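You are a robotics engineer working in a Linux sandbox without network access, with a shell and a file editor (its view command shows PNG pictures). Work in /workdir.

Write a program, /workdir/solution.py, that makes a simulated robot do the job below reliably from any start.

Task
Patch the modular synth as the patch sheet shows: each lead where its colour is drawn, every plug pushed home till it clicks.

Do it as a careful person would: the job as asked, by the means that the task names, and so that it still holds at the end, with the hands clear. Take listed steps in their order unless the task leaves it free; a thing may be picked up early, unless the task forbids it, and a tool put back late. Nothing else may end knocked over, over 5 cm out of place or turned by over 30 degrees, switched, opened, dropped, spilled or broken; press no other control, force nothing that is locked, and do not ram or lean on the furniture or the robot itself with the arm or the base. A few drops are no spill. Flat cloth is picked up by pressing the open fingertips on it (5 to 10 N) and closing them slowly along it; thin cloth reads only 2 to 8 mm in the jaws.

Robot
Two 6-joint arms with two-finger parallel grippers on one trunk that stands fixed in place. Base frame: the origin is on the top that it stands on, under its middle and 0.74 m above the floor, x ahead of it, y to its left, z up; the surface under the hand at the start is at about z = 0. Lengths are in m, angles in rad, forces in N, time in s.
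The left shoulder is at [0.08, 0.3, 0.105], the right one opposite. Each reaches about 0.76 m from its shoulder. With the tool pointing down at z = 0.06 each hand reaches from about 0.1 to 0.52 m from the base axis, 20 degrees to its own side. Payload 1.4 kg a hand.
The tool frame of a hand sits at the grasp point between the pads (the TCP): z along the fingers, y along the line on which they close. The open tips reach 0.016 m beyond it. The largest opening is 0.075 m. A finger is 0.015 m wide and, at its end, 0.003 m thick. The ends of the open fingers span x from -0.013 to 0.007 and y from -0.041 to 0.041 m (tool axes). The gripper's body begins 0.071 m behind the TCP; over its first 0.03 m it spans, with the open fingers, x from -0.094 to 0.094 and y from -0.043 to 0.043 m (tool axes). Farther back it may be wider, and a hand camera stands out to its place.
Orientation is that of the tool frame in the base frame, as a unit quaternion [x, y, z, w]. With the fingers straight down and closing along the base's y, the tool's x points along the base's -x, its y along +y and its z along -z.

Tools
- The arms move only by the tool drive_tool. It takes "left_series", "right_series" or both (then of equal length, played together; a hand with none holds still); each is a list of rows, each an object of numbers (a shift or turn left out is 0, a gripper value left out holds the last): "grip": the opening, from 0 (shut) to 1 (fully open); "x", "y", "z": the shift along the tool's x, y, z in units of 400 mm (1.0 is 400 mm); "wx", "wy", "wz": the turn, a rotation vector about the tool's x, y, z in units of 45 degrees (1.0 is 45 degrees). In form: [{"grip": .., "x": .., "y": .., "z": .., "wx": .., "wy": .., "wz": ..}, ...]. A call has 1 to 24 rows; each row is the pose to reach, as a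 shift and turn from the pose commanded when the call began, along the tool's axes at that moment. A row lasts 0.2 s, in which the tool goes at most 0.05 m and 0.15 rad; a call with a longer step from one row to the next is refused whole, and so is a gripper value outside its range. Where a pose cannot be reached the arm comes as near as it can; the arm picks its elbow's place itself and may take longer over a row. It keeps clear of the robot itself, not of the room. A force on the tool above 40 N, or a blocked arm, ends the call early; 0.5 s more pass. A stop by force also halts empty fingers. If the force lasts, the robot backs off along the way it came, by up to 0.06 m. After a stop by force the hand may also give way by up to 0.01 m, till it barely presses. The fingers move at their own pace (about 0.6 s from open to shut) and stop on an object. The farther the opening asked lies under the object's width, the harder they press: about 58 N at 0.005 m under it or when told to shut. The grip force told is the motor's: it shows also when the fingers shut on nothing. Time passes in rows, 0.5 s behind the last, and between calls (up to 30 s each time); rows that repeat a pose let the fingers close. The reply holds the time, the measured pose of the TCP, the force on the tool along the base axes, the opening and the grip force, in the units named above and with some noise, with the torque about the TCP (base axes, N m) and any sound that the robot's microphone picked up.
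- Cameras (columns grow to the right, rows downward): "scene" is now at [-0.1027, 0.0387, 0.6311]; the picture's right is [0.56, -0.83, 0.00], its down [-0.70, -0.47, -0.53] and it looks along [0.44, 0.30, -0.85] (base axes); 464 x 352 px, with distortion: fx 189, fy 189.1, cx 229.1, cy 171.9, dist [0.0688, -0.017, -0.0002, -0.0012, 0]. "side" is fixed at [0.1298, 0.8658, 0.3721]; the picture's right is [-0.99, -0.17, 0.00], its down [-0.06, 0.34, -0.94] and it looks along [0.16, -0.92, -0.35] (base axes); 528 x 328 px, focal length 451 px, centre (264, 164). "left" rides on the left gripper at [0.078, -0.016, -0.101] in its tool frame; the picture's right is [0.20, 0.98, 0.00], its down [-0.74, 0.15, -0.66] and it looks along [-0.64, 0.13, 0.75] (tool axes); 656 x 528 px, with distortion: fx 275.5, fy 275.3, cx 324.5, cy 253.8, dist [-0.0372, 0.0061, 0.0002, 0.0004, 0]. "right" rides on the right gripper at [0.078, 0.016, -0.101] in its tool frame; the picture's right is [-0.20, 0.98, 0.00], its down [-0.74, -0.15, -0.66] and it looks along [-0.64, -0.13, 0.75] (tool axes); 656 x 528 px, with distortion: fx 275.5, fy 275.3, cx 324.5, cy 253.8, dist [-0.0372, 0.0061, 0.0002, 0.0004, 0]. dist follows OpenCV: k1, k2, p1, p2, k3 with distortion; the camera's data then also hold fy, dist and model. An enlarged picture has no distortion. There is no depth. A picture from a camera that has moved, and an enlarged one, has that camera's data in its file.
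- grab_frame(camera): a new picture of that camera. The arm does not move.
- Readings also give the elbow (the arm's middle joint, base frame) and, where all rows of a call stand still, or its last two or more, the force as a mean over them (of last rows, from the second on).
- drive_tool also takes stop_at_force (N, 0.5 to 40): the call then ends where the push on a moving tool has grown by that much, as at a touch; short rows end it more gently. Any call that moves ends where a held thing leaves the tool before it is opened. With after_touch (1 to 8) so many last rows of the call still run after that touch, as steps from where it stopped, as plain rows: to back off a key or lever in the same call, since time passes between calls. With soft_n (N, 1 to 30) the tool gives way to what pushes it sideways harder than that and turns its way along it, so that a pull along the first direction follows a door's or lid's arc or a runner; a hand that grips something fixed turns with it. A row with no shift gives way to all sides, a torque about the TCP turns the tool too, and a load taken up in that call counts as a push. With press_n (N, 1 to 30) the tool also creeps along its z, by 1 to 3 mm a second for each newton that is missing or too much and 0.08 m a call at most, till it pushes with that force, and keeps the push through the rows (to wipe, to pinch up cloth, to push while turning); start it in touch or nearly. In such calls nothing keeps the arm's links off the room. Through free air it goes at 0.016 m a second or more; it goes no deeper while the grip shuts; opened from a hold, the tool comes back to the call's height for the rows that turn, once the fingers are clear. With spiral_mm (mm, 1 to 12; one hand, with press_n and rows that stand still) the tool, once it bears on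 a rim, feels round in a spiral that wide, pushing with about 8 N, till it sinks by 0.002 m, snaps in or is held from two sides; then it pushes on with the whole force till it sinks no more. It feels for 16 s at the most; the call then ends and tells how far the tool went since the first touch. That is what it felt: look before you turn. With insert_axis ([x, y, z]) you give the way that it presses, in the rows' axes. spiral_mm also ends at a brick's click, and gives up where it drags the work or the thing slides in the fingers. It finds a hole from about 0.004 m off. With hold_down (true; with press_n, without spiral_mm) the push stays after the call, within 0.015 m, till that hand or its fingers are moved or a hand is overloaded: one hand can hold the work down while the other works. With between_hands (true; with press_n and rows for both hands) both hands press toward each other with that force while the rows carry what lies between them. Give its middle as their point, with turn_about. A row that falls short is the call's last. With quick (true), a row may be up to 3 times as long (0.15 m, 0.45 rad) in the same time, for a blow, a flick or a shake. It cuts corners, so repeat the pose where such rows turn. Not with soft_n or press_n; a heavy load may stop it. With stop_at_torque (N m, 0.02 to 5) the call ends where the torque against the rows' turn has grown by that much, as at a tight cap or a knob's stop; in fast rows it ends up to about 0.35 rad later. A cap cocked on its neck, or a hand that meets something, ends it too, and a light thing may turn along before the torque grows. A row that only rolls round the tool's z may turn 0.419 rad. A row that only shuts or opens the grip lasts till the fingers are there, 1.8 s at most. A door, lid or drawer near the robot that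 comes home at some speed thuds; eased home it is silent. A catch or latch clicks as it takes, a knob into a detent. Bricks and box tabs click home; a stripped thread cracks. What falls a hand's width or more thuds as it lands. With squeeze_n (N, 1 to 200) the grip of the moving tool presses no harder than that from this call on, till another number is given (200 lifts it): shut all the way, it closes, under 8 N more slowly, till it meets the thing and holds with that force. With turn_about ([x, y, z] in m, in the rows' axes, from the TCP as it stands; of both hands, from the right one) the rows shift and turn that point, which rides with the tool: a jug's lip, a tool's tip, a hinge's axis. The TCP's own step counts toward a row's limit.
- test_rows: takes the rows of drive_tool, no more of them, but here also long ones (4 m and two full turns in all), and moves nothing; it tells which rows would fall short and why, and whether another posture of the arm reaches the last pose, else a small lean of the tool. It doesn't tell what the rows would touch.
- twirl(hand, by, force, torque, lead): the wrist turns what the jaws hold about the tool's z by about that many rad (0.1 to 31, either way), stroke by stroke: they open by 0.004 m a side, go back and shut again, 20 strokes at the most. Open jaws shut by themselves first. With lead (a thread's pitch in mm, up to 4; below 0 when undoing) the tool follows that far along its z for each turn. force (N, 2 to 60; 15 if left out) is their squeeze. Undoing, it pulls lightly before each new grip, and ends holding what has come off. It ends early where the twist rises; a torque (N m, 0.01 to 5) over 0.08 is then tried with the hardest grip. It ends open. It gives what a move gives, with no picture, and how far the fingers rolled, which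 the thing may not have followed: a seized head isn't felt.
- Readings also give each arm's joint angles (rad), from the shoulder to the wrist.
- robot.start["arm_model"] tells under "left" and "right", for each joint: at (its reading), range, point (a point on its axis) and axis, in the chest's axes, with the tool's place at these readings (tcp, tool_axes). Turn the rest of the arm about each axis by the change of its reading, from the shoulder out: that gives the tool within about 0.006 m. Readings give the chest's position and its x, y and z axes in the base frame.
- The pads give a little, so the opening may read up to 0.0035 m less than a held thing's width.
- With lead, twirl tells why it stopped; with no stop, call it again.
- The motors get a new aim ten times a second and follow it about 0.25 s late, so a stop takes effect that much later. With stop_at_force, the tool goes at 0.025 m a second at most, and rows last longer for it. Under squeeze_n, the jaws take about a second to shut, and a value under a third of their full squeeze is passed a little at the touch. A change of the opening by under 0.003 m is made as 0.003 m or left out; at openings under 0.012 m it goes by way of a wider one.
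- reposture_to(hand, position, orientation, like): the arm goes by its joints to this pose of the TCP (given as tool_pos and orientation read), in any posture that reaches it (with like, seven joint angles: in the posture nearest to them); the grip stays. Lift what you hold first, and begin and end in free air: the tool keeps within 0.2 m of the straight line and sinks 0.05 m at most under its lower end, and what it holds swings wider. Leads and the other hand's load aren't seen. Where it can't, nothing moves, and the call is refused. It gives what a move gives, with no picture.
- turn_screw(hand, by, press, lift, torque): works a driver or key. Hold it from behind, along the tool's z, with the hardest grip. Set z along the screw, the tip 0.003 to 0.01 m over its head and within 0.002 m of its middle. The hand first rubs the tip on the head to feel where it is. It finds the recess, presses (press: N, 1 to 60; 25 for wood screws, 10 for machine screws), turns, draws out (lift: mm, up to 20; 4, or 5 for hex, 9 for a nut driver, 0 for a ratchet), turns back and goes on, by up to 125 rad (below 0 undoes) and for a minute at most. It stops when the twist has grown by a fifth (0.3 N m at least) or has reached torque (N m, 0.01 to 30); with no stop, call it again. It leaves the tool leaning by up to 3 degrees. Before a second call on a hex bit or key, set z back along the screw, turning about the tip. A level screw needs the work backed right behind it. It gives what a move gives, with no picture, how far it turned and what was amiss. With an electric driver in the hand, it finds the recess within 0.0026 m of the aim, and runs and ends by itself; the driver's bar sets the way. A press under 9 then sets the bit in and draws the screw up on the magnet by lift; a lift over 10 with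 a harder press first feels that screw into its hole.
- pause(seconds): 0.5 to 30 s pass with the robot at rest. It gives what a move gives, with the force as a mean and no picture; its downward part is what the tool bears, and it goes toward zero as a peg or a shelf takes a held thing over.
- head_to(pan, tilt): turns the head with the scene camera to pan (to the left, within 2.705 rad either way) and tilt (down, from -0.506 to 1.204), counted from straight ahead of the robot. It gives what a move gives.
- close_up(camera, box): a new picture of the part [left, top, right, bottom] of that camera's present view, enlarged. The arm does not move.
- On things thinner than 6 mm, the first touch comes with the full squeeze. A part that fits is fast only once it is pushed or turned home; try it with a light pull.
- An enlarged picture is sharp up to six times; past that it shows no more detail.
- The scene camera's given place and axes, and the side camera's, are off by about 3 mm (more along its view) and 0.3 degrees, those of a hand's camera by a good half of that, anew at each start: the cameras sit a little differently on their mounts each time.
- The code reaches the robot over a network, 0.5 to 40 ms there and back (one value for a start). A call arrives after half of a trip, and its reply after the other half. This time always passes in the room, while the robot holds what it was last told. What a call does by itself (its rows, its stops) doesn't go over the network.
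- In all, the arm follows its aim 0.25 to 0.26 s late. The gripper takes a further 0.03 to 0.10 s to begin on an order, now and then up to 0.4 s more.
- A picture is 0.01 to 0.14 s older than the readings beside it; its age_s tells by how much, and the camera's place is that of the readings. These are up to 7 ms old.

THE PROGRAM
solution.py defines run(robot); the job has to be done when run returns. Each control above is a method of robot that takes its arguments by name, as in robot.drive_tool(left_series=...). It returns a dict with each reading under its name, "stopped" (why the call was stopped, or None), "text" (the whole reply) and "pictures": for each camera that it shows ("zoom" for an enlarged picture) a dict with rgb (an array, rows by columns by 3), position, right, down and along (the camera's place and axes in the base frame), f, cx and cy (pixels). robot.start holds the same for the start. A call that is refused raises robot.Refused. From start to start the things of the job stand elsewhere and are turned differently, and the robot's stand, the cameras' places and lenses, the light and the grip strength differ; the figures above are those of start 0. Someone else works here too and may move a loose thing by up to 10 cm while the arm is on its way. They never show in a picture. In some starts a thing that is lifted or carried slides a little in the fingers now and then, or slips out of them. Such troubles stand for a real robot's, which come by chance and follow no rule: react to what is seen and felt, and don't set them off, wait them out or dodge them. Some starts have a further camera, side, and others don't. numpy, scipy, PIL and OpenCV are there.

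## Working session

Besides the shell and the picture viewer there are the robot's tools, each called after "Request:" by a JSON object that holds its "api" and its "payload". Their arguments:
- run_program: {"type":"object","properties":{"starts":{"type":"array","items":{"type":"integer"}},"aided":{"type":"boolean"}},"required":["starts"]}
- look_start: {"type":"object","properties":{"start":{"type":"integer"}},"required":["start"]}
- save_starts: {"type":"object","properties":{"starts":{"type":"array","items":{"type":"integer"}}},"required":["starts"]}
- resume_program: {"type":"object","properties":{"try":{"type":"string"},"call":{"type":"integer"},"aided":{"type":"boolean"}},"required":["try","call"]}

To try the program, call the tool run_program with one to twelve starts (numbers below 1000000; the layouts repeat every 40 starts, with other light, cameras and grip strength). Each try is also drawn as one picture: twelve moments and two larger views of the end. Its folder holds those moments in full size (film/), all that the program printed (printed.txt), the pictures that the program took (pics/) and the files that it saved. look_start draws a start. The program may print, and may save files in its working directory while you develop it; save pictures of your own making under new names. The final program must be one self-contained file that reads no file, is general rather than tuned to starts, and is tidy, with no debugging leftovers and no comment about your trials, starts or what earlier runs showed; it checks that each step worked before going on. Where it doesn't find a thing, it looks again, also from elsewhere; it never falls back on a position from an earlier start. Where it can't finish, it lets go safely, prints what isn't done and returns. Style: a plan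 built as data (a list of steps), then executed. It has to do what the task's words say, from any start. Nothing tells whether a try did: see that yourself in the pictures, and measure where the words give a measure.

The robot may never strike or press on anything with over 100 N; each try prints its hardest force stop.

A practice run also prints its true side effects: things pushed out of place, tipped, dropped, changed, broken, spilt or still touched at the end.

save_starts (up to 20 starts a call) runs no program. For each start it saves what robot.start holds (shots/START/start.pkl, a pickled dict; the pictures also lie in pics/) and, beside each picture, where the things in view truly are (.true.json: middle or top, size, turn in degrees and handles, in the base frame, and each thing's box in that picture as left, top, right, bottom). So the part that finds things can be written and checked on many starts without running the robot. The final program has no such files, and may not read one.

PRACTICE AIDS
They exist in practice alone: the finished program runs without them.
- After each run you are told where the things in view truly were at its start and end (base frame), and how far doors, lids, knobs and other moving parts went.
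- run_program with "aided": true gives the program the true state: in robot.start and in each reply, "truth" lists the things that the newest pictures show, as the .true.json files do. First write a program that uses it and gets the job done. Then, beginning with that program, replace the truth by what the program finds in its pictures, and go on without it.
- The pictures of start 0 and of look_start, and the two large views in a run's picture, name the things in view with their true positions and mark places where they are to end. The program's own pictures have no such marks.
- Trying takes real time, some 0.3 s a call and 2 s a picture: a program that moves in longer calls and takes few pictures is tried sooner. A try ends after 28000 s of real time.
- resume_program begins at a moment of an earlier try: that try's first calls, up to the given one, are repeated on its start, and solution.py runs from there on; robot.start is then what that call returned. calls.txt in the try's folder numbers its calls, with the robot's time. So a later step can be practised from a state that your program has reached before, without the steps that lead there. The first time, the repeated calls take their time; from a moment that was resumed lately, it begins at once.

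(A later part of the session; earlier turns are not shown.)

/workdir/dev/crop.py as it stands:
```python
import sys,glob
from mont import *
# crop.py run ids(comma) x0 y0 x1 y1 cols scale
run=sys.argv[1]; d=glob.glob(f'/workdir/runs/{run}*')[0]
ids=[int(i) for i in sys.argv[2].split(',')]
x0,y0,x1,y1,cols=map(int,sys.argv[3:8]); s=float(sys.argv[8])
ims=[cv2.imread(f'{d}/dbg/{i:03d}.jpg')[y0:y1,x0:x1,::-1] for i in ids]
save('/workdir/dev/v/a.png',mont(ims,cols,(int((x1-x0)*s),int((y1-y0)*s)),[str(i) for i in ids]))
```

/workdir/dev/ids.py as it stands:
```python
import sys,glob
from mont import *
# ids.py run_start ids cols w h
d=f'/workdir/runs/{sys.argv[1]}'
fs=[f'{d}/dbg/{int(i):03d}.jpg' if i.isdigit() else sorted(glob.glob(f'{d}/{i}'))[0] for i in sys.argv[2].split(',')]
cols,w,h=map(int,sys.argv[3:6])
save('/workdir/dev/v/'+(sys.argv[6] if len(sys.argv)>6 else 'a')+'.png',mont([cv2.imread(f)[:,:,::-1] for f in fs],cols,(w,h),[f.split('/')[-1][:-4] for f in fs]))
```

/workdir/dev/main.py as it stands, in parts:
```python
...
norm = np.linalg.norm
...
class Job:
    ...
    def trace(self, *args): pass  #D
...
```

```bash
cd /workdir/runs; echo == 2; sed -n '/^\[12\]/,/^\[22\]/p' 026_start2/trace.txt | cut -c1-230;  sed -n '/^\[148\]/,/^\[156\]/p' 026_start2/trace.txt | cut -c1-230; echo == 3;  sed -n '/^\[58\]/,/^\[75\]/p' 026_start3/trace.txt | cut -c1-180; sed -n '/^\[232\]/,/^\[268\]/p' 026_start3/trace.txt | grep -v panel| cut -c1-200 | tail -32
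```

```text
== 2
[12] 8.9 <001> plugs green ([0.8, 0.78], [0.8, 0.78, 0.39, 0.41, 0.41, 0.46, 0.45, 0.46, 0.41, 0.46, 0.63, 0.46]) [(([0.348, 0.268]), (-126.0)), (([0.317, 0.289]), (-126.0))] [([ 0.233, 90.   , 12.   ,  0.   ]), ([ 1.784, 90.   , 
[13] 13.1  grip left 0.022 0.0221
[13] 13.1  route left 1 0.028
[14] 16.0     left [0.323 0.305 0.079] err [-1.6, 1.2, 1.1] F [0.4, 0.4, 0.8] w 0.0221
[15] 16.0 <002> watch left 0.78 0.95 [-4.8 -6.  -6.3] [-0.6  0.4  5.4] in tool [23.8 12.8 78.2]
[16] 17.7     left [0.319 0.296 0.03 ] err [0.6, -2.6, 0.9] F [-0.5, 0.2, 0.7] w 0.0221
[17] 17.7 <003> watch left 0.79 0.94 [3.7 2.7 0.1] [-1.011  0.595 -0.132] in tool [ 9.5  4.1 30.3]
[18] 19.3     left [0.322 0.302 0.015] err [-1.1, 0.8, 5.3] F [-3.2, 1.4, 8.4] w 0.0221
[19] 20.5  grip left 0 0.0102
[20] 22.2     left [0.323 0.302 0.082] err [0.9, -0.7, -1.5] F [1.0, 0.4, -1.4] w 0.0102
[20] 22.2  route left 1 0.034
[21] 25.0     left [0.296 0.124 0.128] err [-3.3, 35.5, -30.8] F [2.3, 6.4, -2.0] w 0.0102
[22] 26.3  grip right 0.018 0.0178
[148] 240.4 <027> plugs blue ([0.91], [0.91, 0.69, 0.49, 0.49, 0.63, 0.37, 0.37, 0.37, 0.37, 0.37, 0.37, 0.37]) [(([ 0.384, -0.03 ]), (-102.0))] [([  1.707, -65.   ,  34.   ,   0.   ])]
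[149] 242.7  grip left 0.022 0.0218
[149] 242.7  route left 6 0.002
[151] 249.2     left [ 0.383 -0.012  0.075] err [0.5, -4.5, -0.6] F [-0.2, -0.1, 1.2] w 0.0218
[152] 249.2 <028> watch left 0.73 1.0 [  2.4   9.5 -12.8] [ 2.  -0.4  2.4] in tool [ 23.9 -41.3  67.2]
[153] 250.8     left [0.386 0.004 0.023] err [2.4, 2.6, 1.2] F [0.1, -0.9, 1.4] w 0.0218
[154] 250.8 <029> watch left 0.77 0.87 [ 4.8 -1.2 -0.4] [-0.871  0.141  0.178] in tool [-10.7  -8.4  37.4]
[155] 252.5     left [ 0.389 -0.003  0.011] err [0.8, -3.1, 9.2] F [-0.4, 0.7, 3.7] w 0.0218
[156] 253.6  grip left 0 0.0
== 3
[58] 78.2  synth 0.56 [0.43  0.196 0.056]
[58] 78.2  seated filter out 0.66
[60] 78.2 <016> plugs green ([0.83], [0.83]) [(([0.229, 0.161]), (-108.0))] [([ 0.45 , 80.   ,  0.   ,  0.003])]
[61] 79.9  grip left 0.022 0.0222
[61] 79.9  route left 1 0.031
[62] 83.9     left [0.238 0.177 0.077] err [0.2, 0.0, -0.4] F [0.4, -0.5, 0.5] w 0.0222
[63] 83.9 <017> watch left 0.81 1.0 [ 2.4  3.2 -4.1] [ 6.7 -2.2  5.5] in tool [ 0.8  1.8 76.5]
[64] 85.3     left [0.239 0.179 0.034] err [1.4, -0.6, 0.3] F [0.5, 0.3, 1.2] w 0.0222
[65] 85.3 <018> watch left 0.81 0.9 [ 4.5  2.3 -1.3] [ 1.6 -0.4  0.6] in tool [11.4  0.8 33.7]
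[66] 86.8     left [0.242 0.182 0.014] err [-0.6, 0.2, 0.7] F [-0.3, 1.6, 5.7] w 0.0222
[67] 87.9  grip left 0 0.0103
[68] 89.7     left [0.237 0.183 0.083] err [-0.4, 0.5, -1.4] F [0.8, 0.8, -2.4] w 0.0103
[68] 89.7  route left 1 0.026
[69] 92.4     left [0.301 0.091 0.16 ] err [-0.2, 0.8, 1.7] F [0.7, 0.5, 1.7] w 0.0103
[70] 93.3  grip right 0.018 0.0182
[70] 93.3  route right 1 0.041
[71] 97.9     right [0.264 0.007 0.149] err [0.3, 0.0, -3.0] F [0.1, -1.0, 1.9] w 0.0182
[72] 97.9 <019> watch right 0.65 0.69 [-4.2 -0.5  2.4] [ 8.7 -4.5 -5.5] in tool [-1.6  7.1 67.9]
[73] 99.3     right [0.269 0.036 0.135] err [-0.5, 0.3, 0.2] F [-0.9, -2.3, 1.3] w 0.0182
[74] 99.3 <020> watch right 0.66 0.67 [ 2.1 -1.  -0.6] [ 6.7 -2.8 -7.4] in tool [-11.8   8.2  42. ]
[75] 101.0     right [0.278 0.052 0.058] err [-1.7, 0.1, -2.8] F [-1.0, -1.7, 2.9] w 0.0182
[237] 357.7     left [0.385 0.179 0.105] err [0.0, 0.7, 0.5] F [-0.2, -1.3, 1.6] w 0.0103
[238] 357.7 <069> in hand 0.67 [ 1.7 -0.3 27.2] [ 0.011 -0.     1.   ] tip [-0.2 -0.3  9. ]
[239] 359.4     left [0.395 0.18  0.096] err [-0.8, 0.9, 1.7] F [-2.7, -0.5, 2.3] w 0.0103
[240] 359.4 <070> in hand 0.61 [ 1.7 -0.3 27.2] [ 0.011 -0.     1.   ] tip [-0.9  1.  -4.6]
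[241] 377.0  no stop [-7.0, -0.4, 2.9] ['chest axes: [[1.0, 0.0, 0.0001], [0.0, 1.0, 0.0], [-0.0001, 0.0, 1.0]]', 'head pan, tilt: [0.122, 0.901]']
[242] 377.9  press ['stopped in row 1 (left hand): the force on the tool changed by as much'] [1.6, -0.7, -1.0]
[243] 377.9 <071> in hand 0.48 [ 1.7 -0.3 27.2] [ 0.011 -0.     1.   ] tip [ -0.5   1.2 -12.7]
[244] 380.6  shove stopped in row 6 (left hand): the force on the tool changed by as much as was asked; the commanded pose now lies on the row's line, as far along as the tool got [0.2, -1.4, -0.3] Fa
[245] 380.6 <072> in hand 0.35 [ 1.7 -0.3 27.2] [ 0.011 -0.     1.   ] tip [ -0.5   1.2 -12.7]
[246] 382.4     left [0.368 0.181 0.124] err [-0.3, 0.5, -0.8] F [0.8, 0.8, -1.4] w 0.0103
[247] 383.5     left [0.376 0.178 0.115] err [0.3, -0.8, 0.8] F [0.1, 0.9, 2.2] w 0.0103
[248] 383.5 <073> in hand 0.7 [ 1.7 -0.3 27.2] [ 0.011 -0.     1.   ] tip [ 0.6  0.3 22. ]
[249] 384.9     left [0.386 0.178 0.106] err [0.2, 0.3, 1.3] F [-0.4, -1.2, 0.5] w 0.0103
[250] 384.9 <074> in hand 0.72 [ 1.7 -0.3 27.2] [ 0.011 -0.     1.   ] tip [0.8 1.8 9.6]
[251] 386.6     left [0.395 0.18  0.096] err [-0.8, 0.5, 2.1] F [-1.5, 0.1, 3.6] w 0.0103
[252] 386.6 <075> in hand 0.61 [ 1.7 -0.3 27.2] [ 0.011 -0.     1.   ] tip [-0.9  1.  -4.4]
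[253] 389.9  press ['the left tool went since the first touch: [0.0041, 0.0001, -0.0039]', 'stopped in row 3 (left hand): it sank and bears again, or is held from'] [0.6, -0.4, -1.4]
[254] 389.9 <076> in hand 0.37 [ 1.7 -0.3 27.2] [ 0.011 -0.     1.   ] tip [ -0.8   1.3 -12.4]
[255] 392.5  shove stopped in row 6 (left hand): the force on the tool changed by as much as was asked; the commanded pose now lies on the row's line, as far along as the tool got [-2.8, -0.2, 2.6] Fa
[256] 392.5 <077> in hand 0.37 [ 1.7 -0.3 27.2] [ 0.011 -0.     1.   ] tip [ -0.9   1.2 -12.6]
[257] 394.2     left [0.369 0.18  0.125] err [0.9, 0.9, 0.2] F [0.2, -0.3, -1.5] w 0.0103
[258] 395.4     left [0.376 0.179 0.113] err [0.1, 1.0, -1.4] F [-0.9, 0.4, 1.0] w 0.0103
[259] 395.4 <078> in hand 0.67 [ 1.7 -0.3 27.2] [ 0.011 -0.     1.   ] tip [ 0.4 -1.3 21.3]
[260] 396.7     left [0.386 0.18  0.105] err [0.3, -0.4, 0.5] F [0.0, 0.3, 2.1] w 0.0103
[261] 396.7 <079> in hand 0.61 [ 1.7 -0.3 27.2] [ 0.011 -0.     1.   ] tip [-0.7  0.9  8.2]
[262] 398.5     left [0.395 0.179 0.096] err [-0.6, 0.4, 1.7] F [-2.0, 0.5, 1.8] w 0.0103
[263] 398.5 <080> in hand 0.63 [ 1.7 -0.3 27.2] [ 0.011 -0.     1.   ] tip [-0.7  1.1 -4.4]
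[264] 401.7  press ['the left tool went since the first touch: [0.0039, -0.0001, -0.0037]', 'stopped in row 3 (left hand): it sank and bears again, or is held from'] [0.4, 0.5, -1.5]
[265] 401.7 <081> in hand 0.41 [ 1.7 -0.3 27.2] [ 0.011 -0.     1.   ] tip [ -0.9   1.2 -12.5]
[266] 404.3  shove stopped in row 6 (left hand): the force on the tool changed by as much as was asked; the commanded pose now lies on the row's line, as far along as the tool got [-2.8, -0.3, 2.8] Fa
[267] 404.3 <082> in hand 0.33 [ 1.7 -0.3 27.2] [ 0.011 -0.     1.   ] tip [ -0.8   0.8 -12.7]
[268] 406.0     left [0.368 0.18  0.124] err [0.0, 0.8, -0.9] F [1.8, 0.3, -1.9] w 0.0103
```

```bash
cd /workdir/dev; ls ../runs/026_start2/pics | head -12; python3 ids.py 026_start2 1,3,4,'pics/*006*zoom.png',7,10,27,29,30 3 530 400 2>&1 | tail -1; python3 ids.py 026_start3 69,71,72,74 2 656 528 b
```

```text
000_left.json
000_left.png
000_right.json
000_right.png
000_scene.json
000_scene.png
000_side.json
000_side.png
006_scene.json
006_scene.png
007_zoom.json
007_zoom.png
IndexError: list index out of range
```

View /workdir/dev/v/b.png

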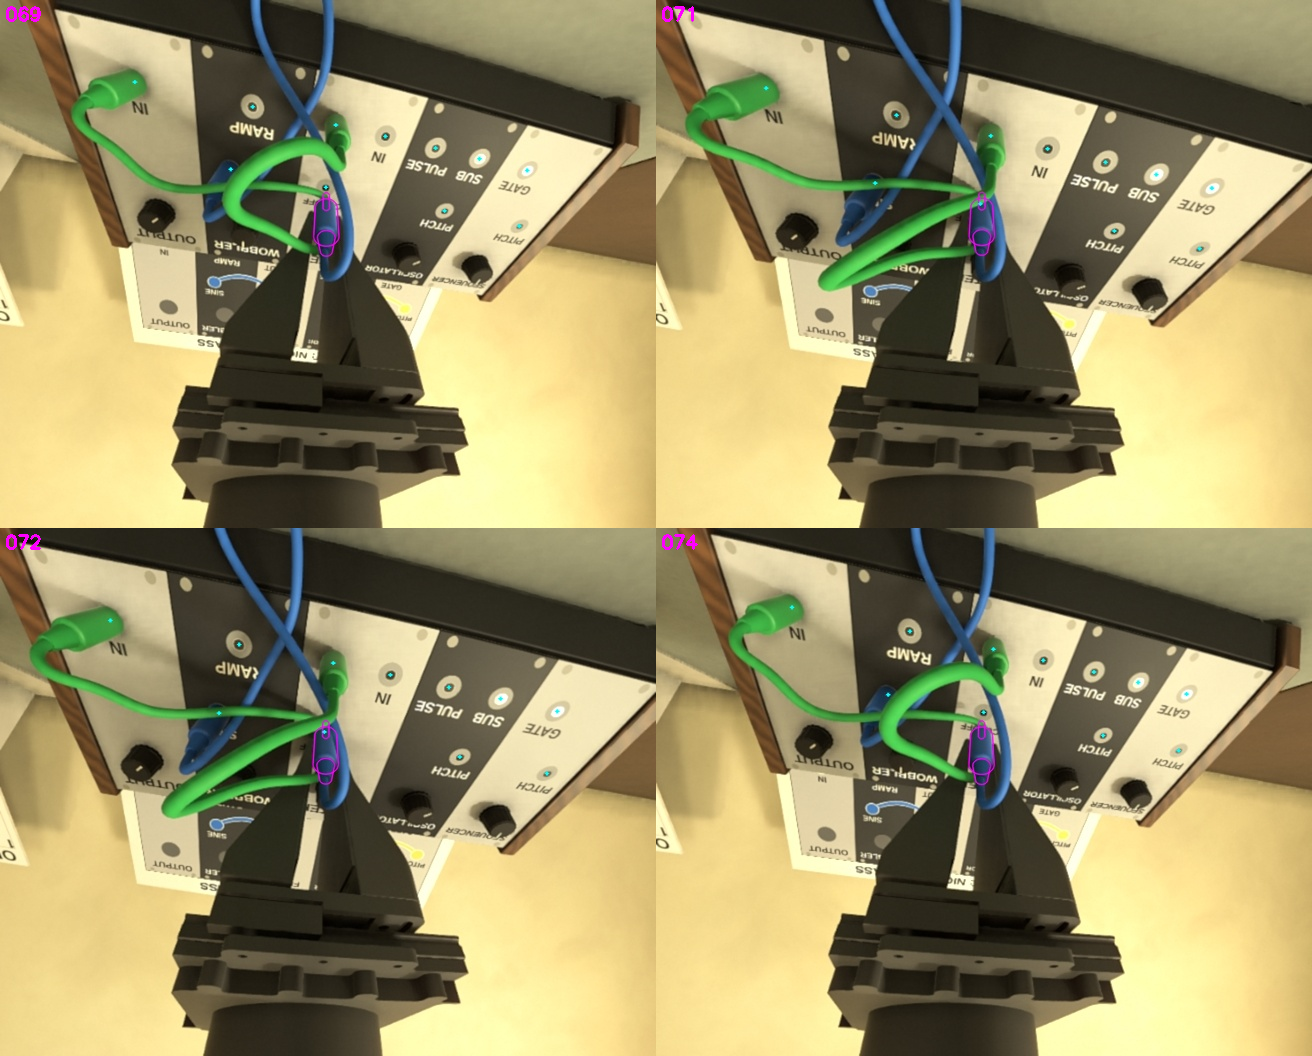

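```bash
cd /workdir/dev; python3 ids.py 026_start2 1,3,4,'pics/007_zoom.png',55,63,27,29,30 3 530 400 2>&1 | tail -1; cd ../runs; grep -E "in hand|panel|press|shove|no stop|SETBACK" 026_start5/trace.txt | cut -c1-150 | head -34
```

```text
[47] 68.3  panel 0.43 0.1 [0.434 0.188 0.052] [-0.648 -0.07   0.758]
[47] 68.3  SETBACK red filter in the left hand's camera doesn't make out the panel
[97] 141.8  panel 0.42 0.13 [0.433 0.188 0.053] [-0.653 -0.076  0.754]
[97] 141.8 <023> in hand 0.61 [-1.4 -0.  27.6] [-0. -0.  1.] tip [-0.9 15.6 61.6]
[99] 143.8  panel 0.55 0.12 [0.437 0.187 0.054] [-0.649 -0.077  0.757]
[99] 143.8 <024> in hand 0.74 [-2.1 -2.1 27.5] [-0. -0.  1.] tip [-0.2 -1.3 23. ]
[101] 145.1  panel 0.55 0.14 [0.437 0.185 0.055] [-0.648 -0.071  0.759]
[101] 145.1 <025> in hand 0.76 [-2.1 -2.6 27.5] [-0. -0.  1.] tip [-1.8 -2.7  6. ]
[103] 146.8  panel 0.53 0.12 [0.438 0.185 0.056] [-0.644 -0.068  0.762]
[103] 146.8 <026> in hand 0.72 [-2.1 -2.6 27.5] [-0. -0.  1.] tip [ 0.2 -3.4 -2.5]
[104] 163.8  no stop [-9.7, 4.2, 6.7] ['chest axes: [[1.0, 0.0, 0.0001], [0.0, 1.0, 0.0], [-0.0001, 0.0, 1.0]]', 'head pan, tilt: [0.122, 0.901]']
[105] 164.8  press ['stopped in row 1 (left hand): the force on the tool changed by as much'] [-0.9, 0.5, 0.5]
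[106] 164.8  panel 0.53 0.14 [0.437 0.184 0.056] [-0.645 -0.068  0.761]
[106] 164.8 <027> in hand 0.78 [-2.  -2.3 27.5] [-0. -0.  1.] tip [-0.2 -3.9 -2.4]
[109] 167.5  panel 0.56 0.14 [0.436 0.187 0.054] [-0.644 -0.071  0.762]
[109] 167.5 <028> in hand 0.74 [-1.8 -2.2 27.6] [-0. -0.  1.] tip [ 5.1  4.2 24.1]
[111] 168.8  panel 0.56 0.14 [0.437 0.185 0.055] [-0.646 -0.072  0.76 ]
[111] 168.8 <029> in hand 0.74 [-2.1 -2.6 27.5] [-0. -0.  1.] tip [-0.7 -1.   8.5]
[113] 170.5  panel 0.53 0.11 [0.438 0.184 0.055] [-0.644 -0.068  0.762]
[113] 170.5 <030> in hand 0.74 [-1.9 -2.5 27.6] [-0. -0.  1.] tip [-1.3 -0.6 -2.7]
[114] 187.4  no stop [-8.0, 2.9, 6.9] ['chest axes: [[1.0, 0.0, 0.0001], [0.0, 1.0, 0.0], [-0.0001, 0.0, 1.0]]', 'head pan, tilt: [0.122, 0.901]']
[115] 188.4  press ['stopped in row 1 (left hand): the force on the tool changed by as much'] [-0.7, 0.4, 0.9]
[116] 188.4  panel 0.53 0.13 [0.437 0.184 0.056] [-0.645 -0.068  0.761]
[116] 188.4 <031> in hand 0.74 [-1.8 -2.4 27.7] [-0. -0.  1.] tip [-1.2 -0.7 -2.7]
[119] 191.1  panel 0.57 0.14 [0.436 0.186 0.055] [-0.644 -0.071  0.762]
[119] 191.1 <032> in hand 0.8 [-2.4 -2.6 27.3] [-0. -0.  1.] tip [ 2.4  0.5 22.9]
[121] 192.4  panel 0.56 0.14 [0.437 0.185 0.055] [-0.646 -0.072  0.76 ]
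[121] 192.4 <033> in hand 0.76 [-2.  -2.2 27.5] [-0. -0.  1.] tip [-2.9 -0.8  8.1]
[123] 194.1  panel 0.53 0.13 [0.438 0.185 0.056] [-0.646 -0.07   0.76 ]
[123] 194.1 <034> in hand 0.8 [-2.1 -2.4 27.5] [-0. -0.  1.] tip [-1.3 -2.9 -2.7]
[124] 211.1  no stop [-9.3, 3.3, 6.2] ['chest axes: [[1.0, 0.0, 0.0001], [0.0, 1.0, 0.0], [-0.0001, 0.0, 1.0]]', 'head pan, tilt: [0.122, 0.901]']
[125] 212.0  press ['stopped in row 1 (left hand): the force on the tool changed by as much'] [-0.3, -0.4, 0.6]
[126] 212.0  panel 0.53 0.14 [0.437 0.184 0.056] [-0.647 -0.069  0.76 ]
[126] 212.0 <035> in hand 0.8 [-2.  -2.5 27.6] [-0. -0.  1.] tip [-1.3 -3.  -2.7]
```

View /workdir/dev/v/a.png

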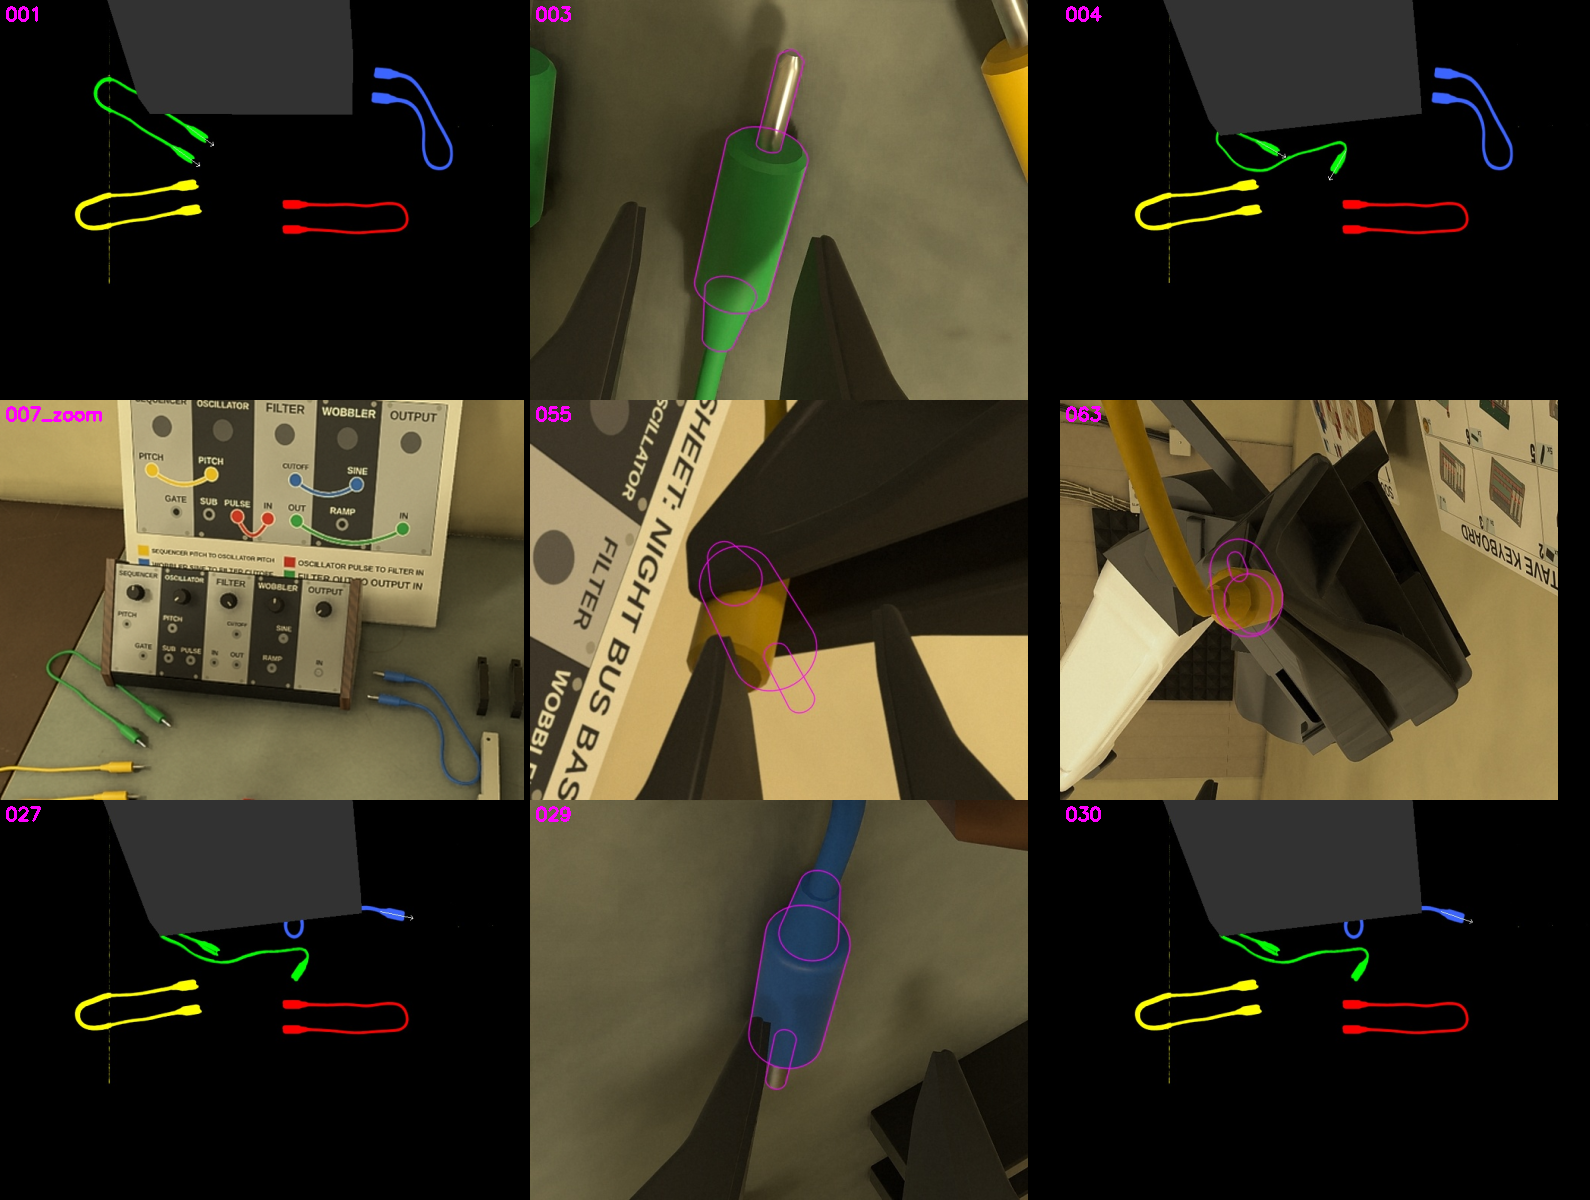

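```bash
cd /workdir/dev; python3 ids.py 026_start5 24,26 2 800 644; cp v/a.png v/b.png; ln -sfn 026_start5 ../runs/x5; python3 crop.py 026_start5 24,26,27,30 220 110 420 270 2 4; rm ../runs/x5; cat ../runs/026_start5/pics/000_left.json | head -60 | tr -d '\n ' | cut -c1-700
```

```text
{"position":[0.3193,0.2766,0.2252],"right":[-0.2112,0.9772,-0.0194],"down":[0.7435,0.1735,0.6459],"along":[0.6345,0.122,-0.7632],"f":275.5,"cx":324.5,"cy":253.8,"fy":275.3,"dist":[-0.0372,0.0061,0.0002,0.0004,0],"model":"radial","age_s":0.053}
```

View /workdir/dev/v/b.png

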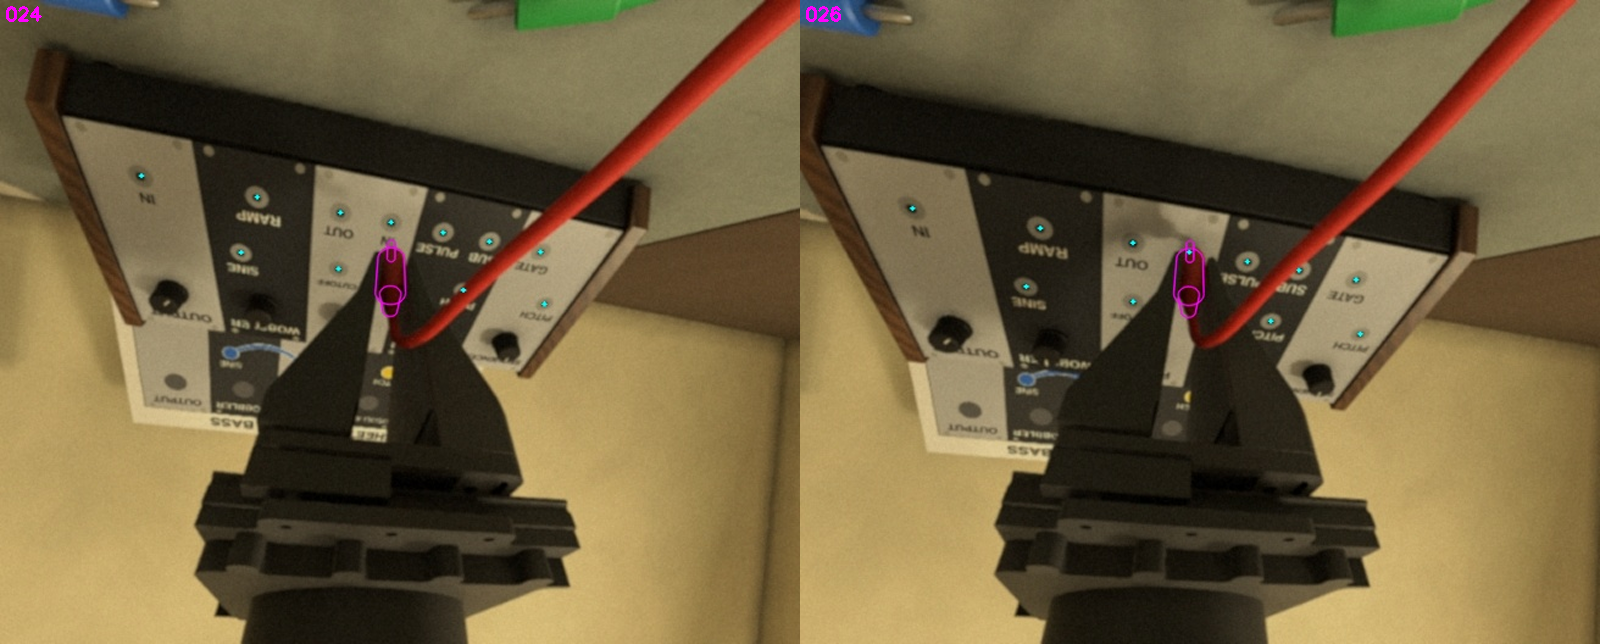

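View /workdir/dev/v/a.png

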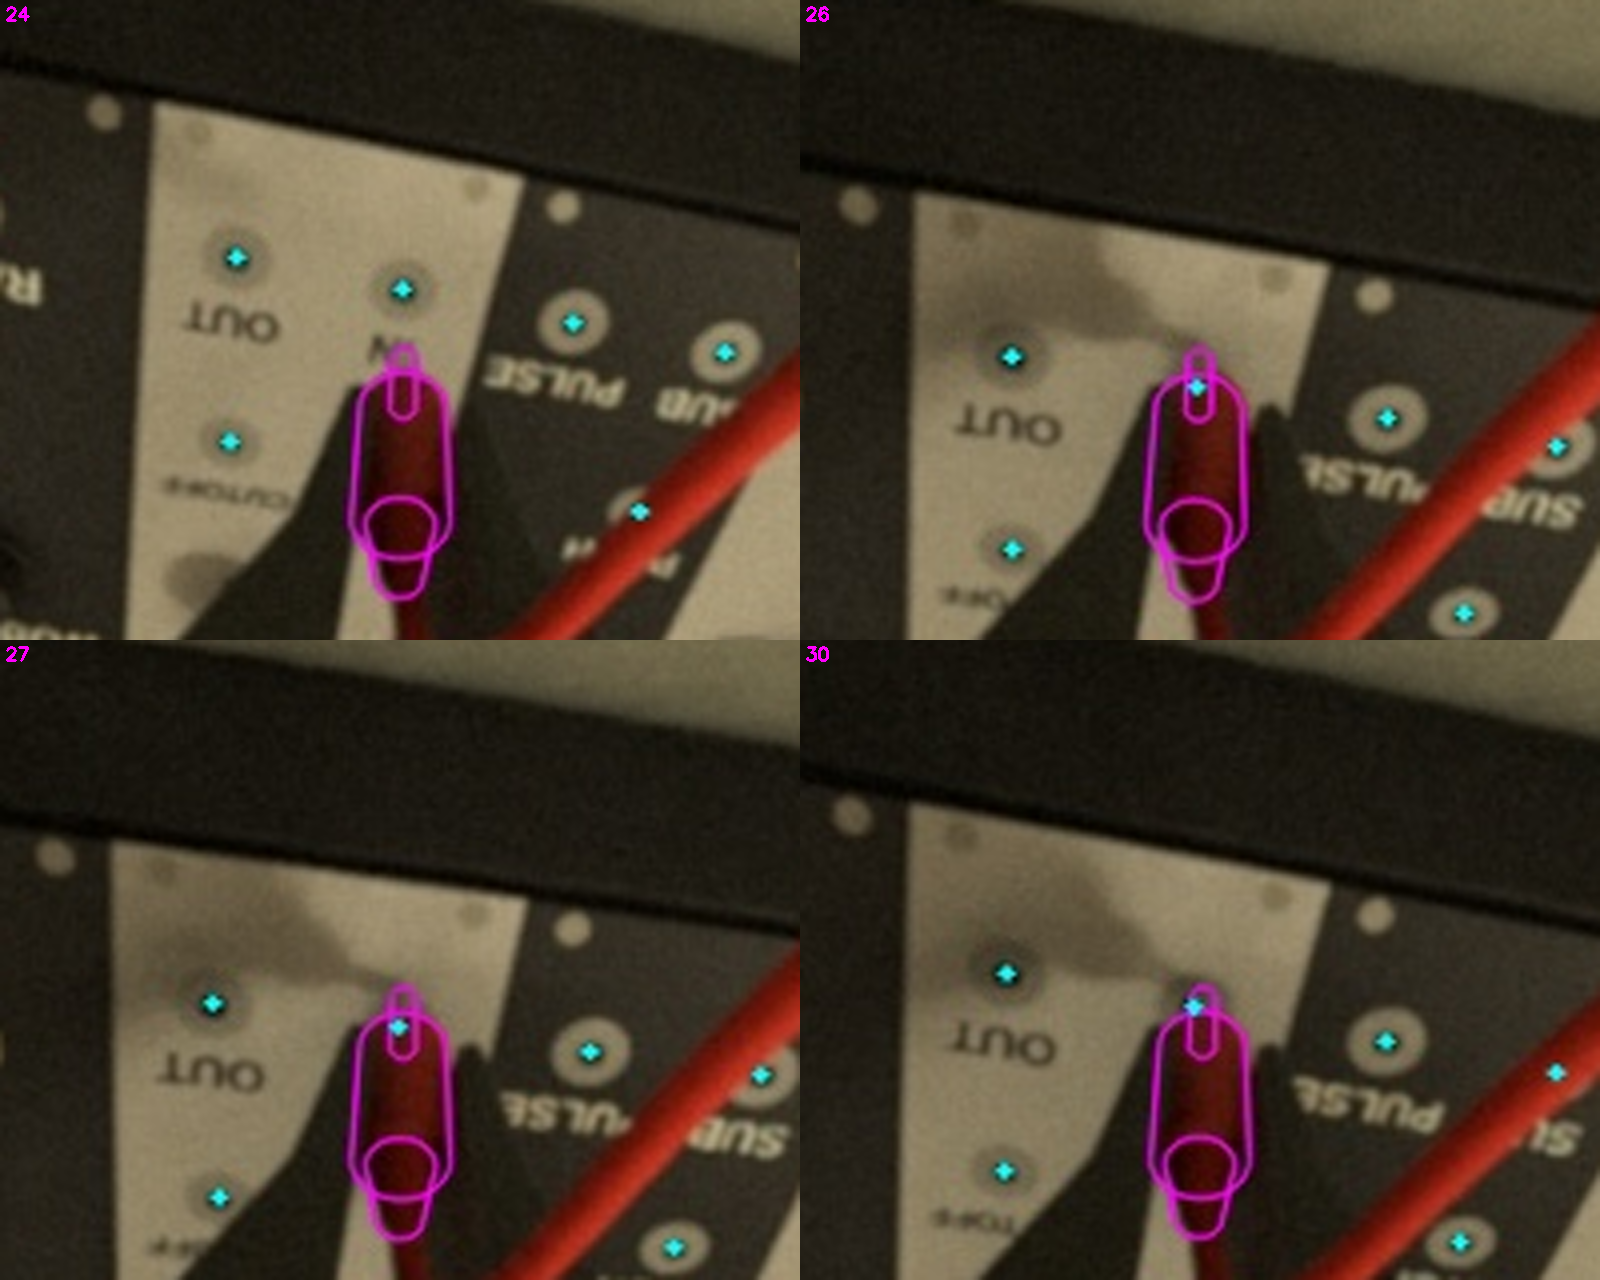

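```bash
cd /workdir/dev; cat > st1.py <<'E'
import re,sys,glob,numpy as np
for f in sorted(sum([glob.glob(f'/workdir/runs/{r}*/trace.txt') for r in sys.argv[1:]],[])):
    L=open(f).read().split('\n'); tips=[]; out=[]; miss=[]
    def tip(l): return np.array([float(x) for x in re.search(r'tip \[(.*?)\]',l).group(1).split()])
    idx=[i for i,l in enumerate(L) if 'in hand' in l]
    for i,l in enumerate(L):
        if ' press ' in l or ' spiral ' in l:
            b=[j for j in idx if j<i][-1]; a=[j for j in idx if j>i]
            if not a: continue
            tb,ta=tip(L[b]),tip(L[a[0]])
            if ta[2]<-10: out.append(f"{ta[1]:.1f},{ta[2]:.1f}|{tb[0]-ta[0]:.1f},{tb[1]-ta[1]:.1f},{tb[2]-ta[2]-14:.1f}")
            else: miss.append(f"{tb[0]:.1f},{tb[1]:.1f},{tb[2]:.1f}>{ta[0]:.1f},{ta[1]:.1f}")
    print(f.split('/')[-2],'\n  HIT seated v,h | true offset before press:','  '.join(out),'\n  MISS','  '.join(miss))
E
python3 st1.py 025 026
```

```text
025_start0 
  HIT seated v,h | true offset before press: 1.3,-16.0|0.7,-0.1,-0.8  0.6,-15.3|0.1,0.0,-1.4  1.3,-16.1|0.2,0.6,-1.0 
  MISS 
026_start1 
  HIT seated v,h | true offset before press: 0.8,-15.5|-0.4,0.2,-2.7 
  MISS 
026_start2 
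  HIT seated v,h | true offset before press: 0.9,-15.8|-0.4,0.0,-1.7  1.0,-16.2|-0.3,0.2,-2.1  0.3,-14.5|-1.3,-1.5,-0.2  -0.3,-13.8|0.2,-0.4,-3.9 
  MISS -1.2,2.3,0.3>-1.1,2.4
026_start3 
  HIT seated v,h | true offset before press: 1.4,-16.5|-0.3,0.4,-2.8  1.9,-16.2|0.0,-0.1,-2.5  0.9,-16.1|-0.6,0.6,-2.3  0.9,-11.7|0.6,-1.9,-4.4  1.2,-12.7|-0.4,-0.2,-5.9  1.3,-12.4|-0.1,-0.3,-6.0  1.2,-12.5|0.2,-0.1,-5.9  1.2,-15.6|0.0,0.1,-2.8  1.5,-16.4|0.2,-1.4,-0.2  1.4,-12.0|0.0,-0.1,-6.4  2.1,-11.3|-0.2,-1.2,-8.0 
  MISS -0.7,-1.2,-2.4>-0.6,-1.5  1.4,-0.2,-2.1>1.4,-0.1  -0.7,-2.3,-1.9>-0.6,-2.4  -1.0,-2.4,-1.8>-1.1,-2.4  -2.1,-1.0,-2.2>-1.8,-0.9
026_start4 
  HIT seated v,h | true offset before press: 0.9,-16.0|-0.4,0.2,-2.3  1.4,-16.2|-0.5,0.2,-2.5  0.8,-15.2|-0.3,0.1,-2.3  1.7,-15.5|0.2,-0.2,-2.0  0.7,-11.0|-0.1,0.2,-7.4  0.8,-11.5|-0.1,0.2,-7.4 
  MISS 1.6,-0.7,-1.4>1.6,-0.7
026_start5 
  HIT seated v,h | true offset before press: 1.7,-16.3|-0.4,-2.1,-0.3  0.3,-17.2|0.0,0.0,-2.2 
  MISS 0.2,-3.4,-2.5>-0.2,-3.9  -1.3,-0.6,-2.7>-1.2,-0.7  -1.3,-2.9,-2.7>-1.3,-3.0  -1.7,-0.6,-2.7>-1.8,-1.0  -1.2,-1.8,-2.3>-1.3,-1.6  -0.7,-0.6,-2.4>-0.7,-0.7  -1.1,-0.8,-2.4>-0.9,-0.6  -1.5,-2.4,-3.0>-1.2,-2.3  0.3,2.1,-2.4>0.4,2.1  0.4,-1.4,-2.9>0.6,-1.8  -0.5,-0.7,-2.7>-0.5,-1.1  -0.4,-1.9,-3.1>-0.3,-1.8  0.3,-2.5,-2.5>0.3,-2.3  0.3,-2.0,-3.3>0.0,-2.1  -0.3,-1.2,-2.8>-0.3,-1.6  -0.0,-1.9,-3.0>-0.3,-2.0  -1.6,-1.1,-2.6>-1.3,-1.1  -1.8,-1.2,-2.9>-1.5,-1.4  -1.4,-0.7,-2.6>-1.7,-0.8  -1.1,-1.1,-2.6>-0.8,-1.2
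026_start6 
  HIT seated v,h | true offset before press: 2.0,-17.3|-0.1,-0.8,-0.9  1.1,-15.8|-0.3,0.3,-2.9  1.1,-16.0|-0.6,0.2,-3.1  1.2,-16.3|-0.1,-0.1,-2.4  1.0,-11.7|-0.1,0.0,-7.4  1.4,-15.3|-0.6,0.3,-2.8 
  MISS 
```

```bash
cd /workdir/runs; for s in 3 4 6; do echo == $s; grep -E "in hand|press|shove|SETBACK" 026_start$s/trace.txt | sed -E "s/'stopped in row.*(held from|as much)'//; s/stopped in row.*got//; s/the left tool went since the first touch//" | grep -B2 -A2 -E "tip \[.* -1[12]\.[0-9]\]|-1[12]\. \]" | cut -c1-130 | tail -$([ $s = 3 ] && echo 12 || echo 14); done
```

```text
== 3
--
[464] 720.6 <139> in hand 0.96 [ 1.4 -0.7 27.6] [0.018 0.    1.   ] tip [-0.6  1.3 -4.4]
[466] 739.3  press [] [2.5, -1.3, -1.7]
[467] 739.3 <140> in hand 0.76 [ 1.6 -0.6 27.7] [0.018 0.    1.   ] tip [ -0.6   1.4 -12. ]
[468] 742.1  shove  [-0.8, -0.7, 0.5] True
[469] 742.1 <141> in hand 1.0 [ 1.9 -0.9 27.9] [0.018 0.    1.   ] tip [ -0.2   0.6 -16.5]
--
[547] 876.5 <168> in hand 0.91 [-0.1 -0.9 28.7] [ 0.019 -0.     1.   ] tip [-0.3  0.9 -5.3]
[549] 895.0  press [] [1.7, -0.9, 0.4]
[550] 895.0 <169> in hand 0.89 [ 0.1 -0.7 28.8] [0.019 0.    1.   ] tip [ -0.1   2.1 -11.3]
[551] 897.5  shove  [2.4, -0.6, -1.6] True
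[552] 897.5 <170> in hand 0.72 [ 0.1 -0.7 28.8] [0.019 0.    1.   ] tip [  0.2   2.9 -16.9]
== 4
[354] 500.4 <106> in hand 0.98 [ 2.6  0.7 28. ] [ 0.012 -0.     1.   ] tip [-0.5  0.9 -4.4]
[356] 519.0  press [] [1.2, -0.9, -1.3]
[357] 519.0 <107> in hand 0.89 [ 2.3  0.8 27.8] [ 0.012 -0.     1.   ] tip [ -0.4   0.7 -11. ]
[358] 521.8  shove  [1.1, -0.3, 0.1] True
[359] 521.8 <108> in hand 1.0 [ 2.1  1.  27.7] [ 0.012 -0.     1.   ] tip [ -0.1   0.5 -16.7]
--
[403] 580.5 <121> in hand 0.7 [-0.6  0.6 27.6] [ 0.04  -0.     0.999] tip [-0.4  1.  -4.9]
[405] 599.4  press [] [2.3, -0.4, -2.2]
[406] 599.4 <122> in hand 0.74 [-0.4  0.9 27.7] [0.04  0.    0.999] tip [ -0.3   0.8 -11.5]
[407] 602.0  shove  [-0.4, -0.4, 1.5] True
[408] 602.0 <123> in hand 0.61 [-0.4  0.9 27.7] [0.04  0.    0.999] tip [ -0.1  -0.2 -17. ]
== 6
[302] 416.2 <086> in hand 0.78 [-1.1  0.9 28.8] [ 0.019 -0.     1.   ] tip [-0.1  1.  -5.1]
[304] 435.2  press [] [2.5, -1.4, -2.7]
[305] 435.2 <087> in hand 0.76 [-1.   0.6 28.9] [ 0.019 -0.     1.   ] tip [ -0.    1.  -11.7]
[306] 437.6  shove  [0.5, -0.9, -0.2] True
[307] 437.6 <088> in hand 0.76 [-1.   0.7 28.9] [ 0.019 -0.     1.   ] tip [  0.2   0.5 -15.8]
```

```bash
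cd /workdir/dev; cat > st2.py <<'E'
import re,sys,glob,numpy as np
for f in sorted(sum([glob.glob(f'/workdir/runs/{r}*/trace.txt') for r in sys.argv[1:]],[])):
    print('==',f.split('/')[-2]); last=-9; syn=None
    for l in open(f):
        n=int(re.match(r'\[(\d+)\]',l).group(1)) if l.startswith('[') else 0
        if ' plugs ' in l:
            m=re.search(r'<(\d+)> plugs (\w+) \(\[(.*?)\].*?\) (\[\(.*\)\]|\[\]) (\[.*)',l)
            print(' ',n,m.group(1),m.group(2),re.sub(r'[\(\)\[\],]','',m.group(4)),'| s',m.group(3),'| w',re.sub(r'[\(\)\[\], ]+',' ',m.group(5))[:24])
        m=re.search(r'(left|right) \[.*err \[(.*?)\] F \[(.*?)\]',l)
        if m:
            e=np.linalg.norm(eval(m.group(2)))
            if e>15:
                if n-last>6: print('    ERR',l[:120].strip())
                last=n
        if 'SETBACK' in l and "isn't in sight" not in l: print('    ',l.strip()[:120])
E
python3 st2.py 026_start3 026_start4 026_start6
```

```text
== 026_start3
  12 001 green 0.302 0.207 -84.0 0.264 0.203 -84.0 | s 0.82, 0.81 | w  0.095 80. 0. 0. 0.171 8
  60 016 green 0.229 0.161 -108.0 | s 0.83 | w  0.45 80. 0. 0.003 
     [81] 107.6  SETBACK green output in the right hand's opening reads 0.0 mm: it has no proper hold
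  95 024 green 0.229 0.182 162.0 | s 0.78 | w  0.763 90. -24. 0. 
  141 038 blue 0.31  0.162 102.0 0.272 0.152 108.0 | s 0.89, 0.76 | w  0.888 90. -24. -0.003 1
  188 052 blue 0.277 0.262 96.0 | s 0.87 | w  0.264 80. -12. 0. 
     [268] 406.0  SETBACK blue filter cutoff the plug didn't click
  279 083 blue 0.27  0.189 -108.0 | s 0.87 | w  0.16 80. 0. 0. 
     [300] 453.3  SETBACK blue filter cutoff the right hand's opening reads 0.0 mm: it has no proper hold
  313 091 red 0.173 0.17  114.0 0.208 0.185 108.0 | s 0.84, 0.84 | w  0.284 80. 0. 0. 0.355 8
  360 105 red 0.228 0.155 -138.0 | s 0.89 | w  0.484 90. 12. 0. 
  426 127 yellow 0.211 0.261 -54.0 0.242 0.28  -60.0 | s 0.9, 0.9 | w  0.217 80. 0. 0. 0.329 -
  475 142 yellow 0.192 0.226 -138.0 | s 0.88 | w  0.315 80. 0. 0. 
== 026_start4
  12 001 green 0.311 0.196 -108.0 0.276 0.209 -108.0 | s 0.84, 0.84 | w  0.128 -60. 0. 0. 0.148 
  82 025 green 0.169 0.181 -156.0 | s 0.81 | w  0.362 80. 0. 0. 
    ERR [101] 133.9     right [0.27  0.08  0.078] err [0.6, 22.2, 72.8] F [0.9, -16.5, 27.1] w 0.0178
     [103] 135.1  SETBACK green output in the right hand's opening reads 0.0 mm: it has no proper hold
  117 033 green 0.212 0.155 150.0 | s 0.8 | w  0.283 80. 0. 0. 
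    ERR [128] 185.8     right [0.246 0.009 0.132] err [-3.7, -1.5, -26.1] F [-0.1, 0.0, 2.0] w 0.018
  163 047 blue 0.325 0.136 102.0 0.288 0.127 102.0 | s 0.72, 0.72 | w  0.959 90. -12. 0. 2.02 
     [200] 280.5  SETBACK blue wobbler sine the left hand's opening reads 4.8 mm: it has no proper hold
  212 061 blue 0.284 0.243 126.0 0.28  0.116 -96.0 | s 0.91, 0.68, 0.53 | w  0.181 90. 0. 0. 0.482 -
    ERR [249] 352.9     right [ 0.304 -0.24   0.214] err [4.5, 0.4, 14.5] F [-0.8, -0.1, -0.8] w 0.0178
  265 078 blue 0.294 0.236 102.0 | s 0.86 | w  0.523 90. -12. 0. 
  316 094 yellow 0.222 0.256 -54.0 0.252 0.277 -60.0 | s 0.92, 0.9 | w  0.197 80. 0. 0. 0.307 -
  365 109 yellow 0.2   0.217 -150.0 | s 0.88 | w  0.301 80. 0. 0. 
    ERR [410] 604.8     left [0.39  0.277 0.144] err [18.7, 4.6, 5.0] F [11.1, -0.5, -8.0] w 0.0192
== 026_start6
  12 001 green 0.326 0.212 -102.0 0.289 0.22  -102.0 | s 0.84, 0.83 | w  0.097 90. 0. 0. 0.121 8
  62 017 green 0.187 0.208 162.0 | s 0.78 | w  0.327 80. 0. 0. 
  108 031 blue 0.336 0.158 102.0 0.298 0.147 108.0 | s 0.87, 0.86 | w  0.624 90. -24. 0. 1.746
  155 045 blue 0.316 0.192 120.0 | s 0.52 | w  
     [155] 213.0  SETBACK blue filter cutoff no blue plug lies where it can be picked up
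  160 046 blue 0.316 0.192 120.0 | s 0.52 | w  
     [160] 216.3  SETBACK blue filter cutoff no blue plug lies where it can be picked up
  165 047 yellow 0.245 0.337 -96.0 0.283 0.333 -96.0 | s 0.89, 0.88, 0.56, 0.52, 0.5 | w  0.135 80. 0. 0. 0.211 8
  215 063 yellow 0.21  0.281 -144.0 | s 0.87, 0.55 | w  0.279 80. 0. 0. 
     [232] 308.8  SETBACK yellow sequencer pitch the right hand's camera doesn't show the yellow plug where it should be
  246 070 yellow 0.274 0.076 -156.0 | s 0.89 | w  2.024 90. 34. 0. 
    ERR [252] 344.8     left [0.29  0.072 0.03 ] err [7.9, -14.1, 19.3] F [-1.4, -0.2, 7.8] w 0.0219
     [253] 346.1  SETBACK yellow sequencer pitch the left hand's opening reads 0.0 mm: it has no proper hold
  260 073 red 0.209 0.176 90.0 0.248 0.173 84.0 | s 0.85, 0.84 | w  0.203 80. 0. 0. 0.282 8
  313 089 red 0.219 0.159 -132.0 | s 0.83 | w  0.261 80. 0. 0. 
```

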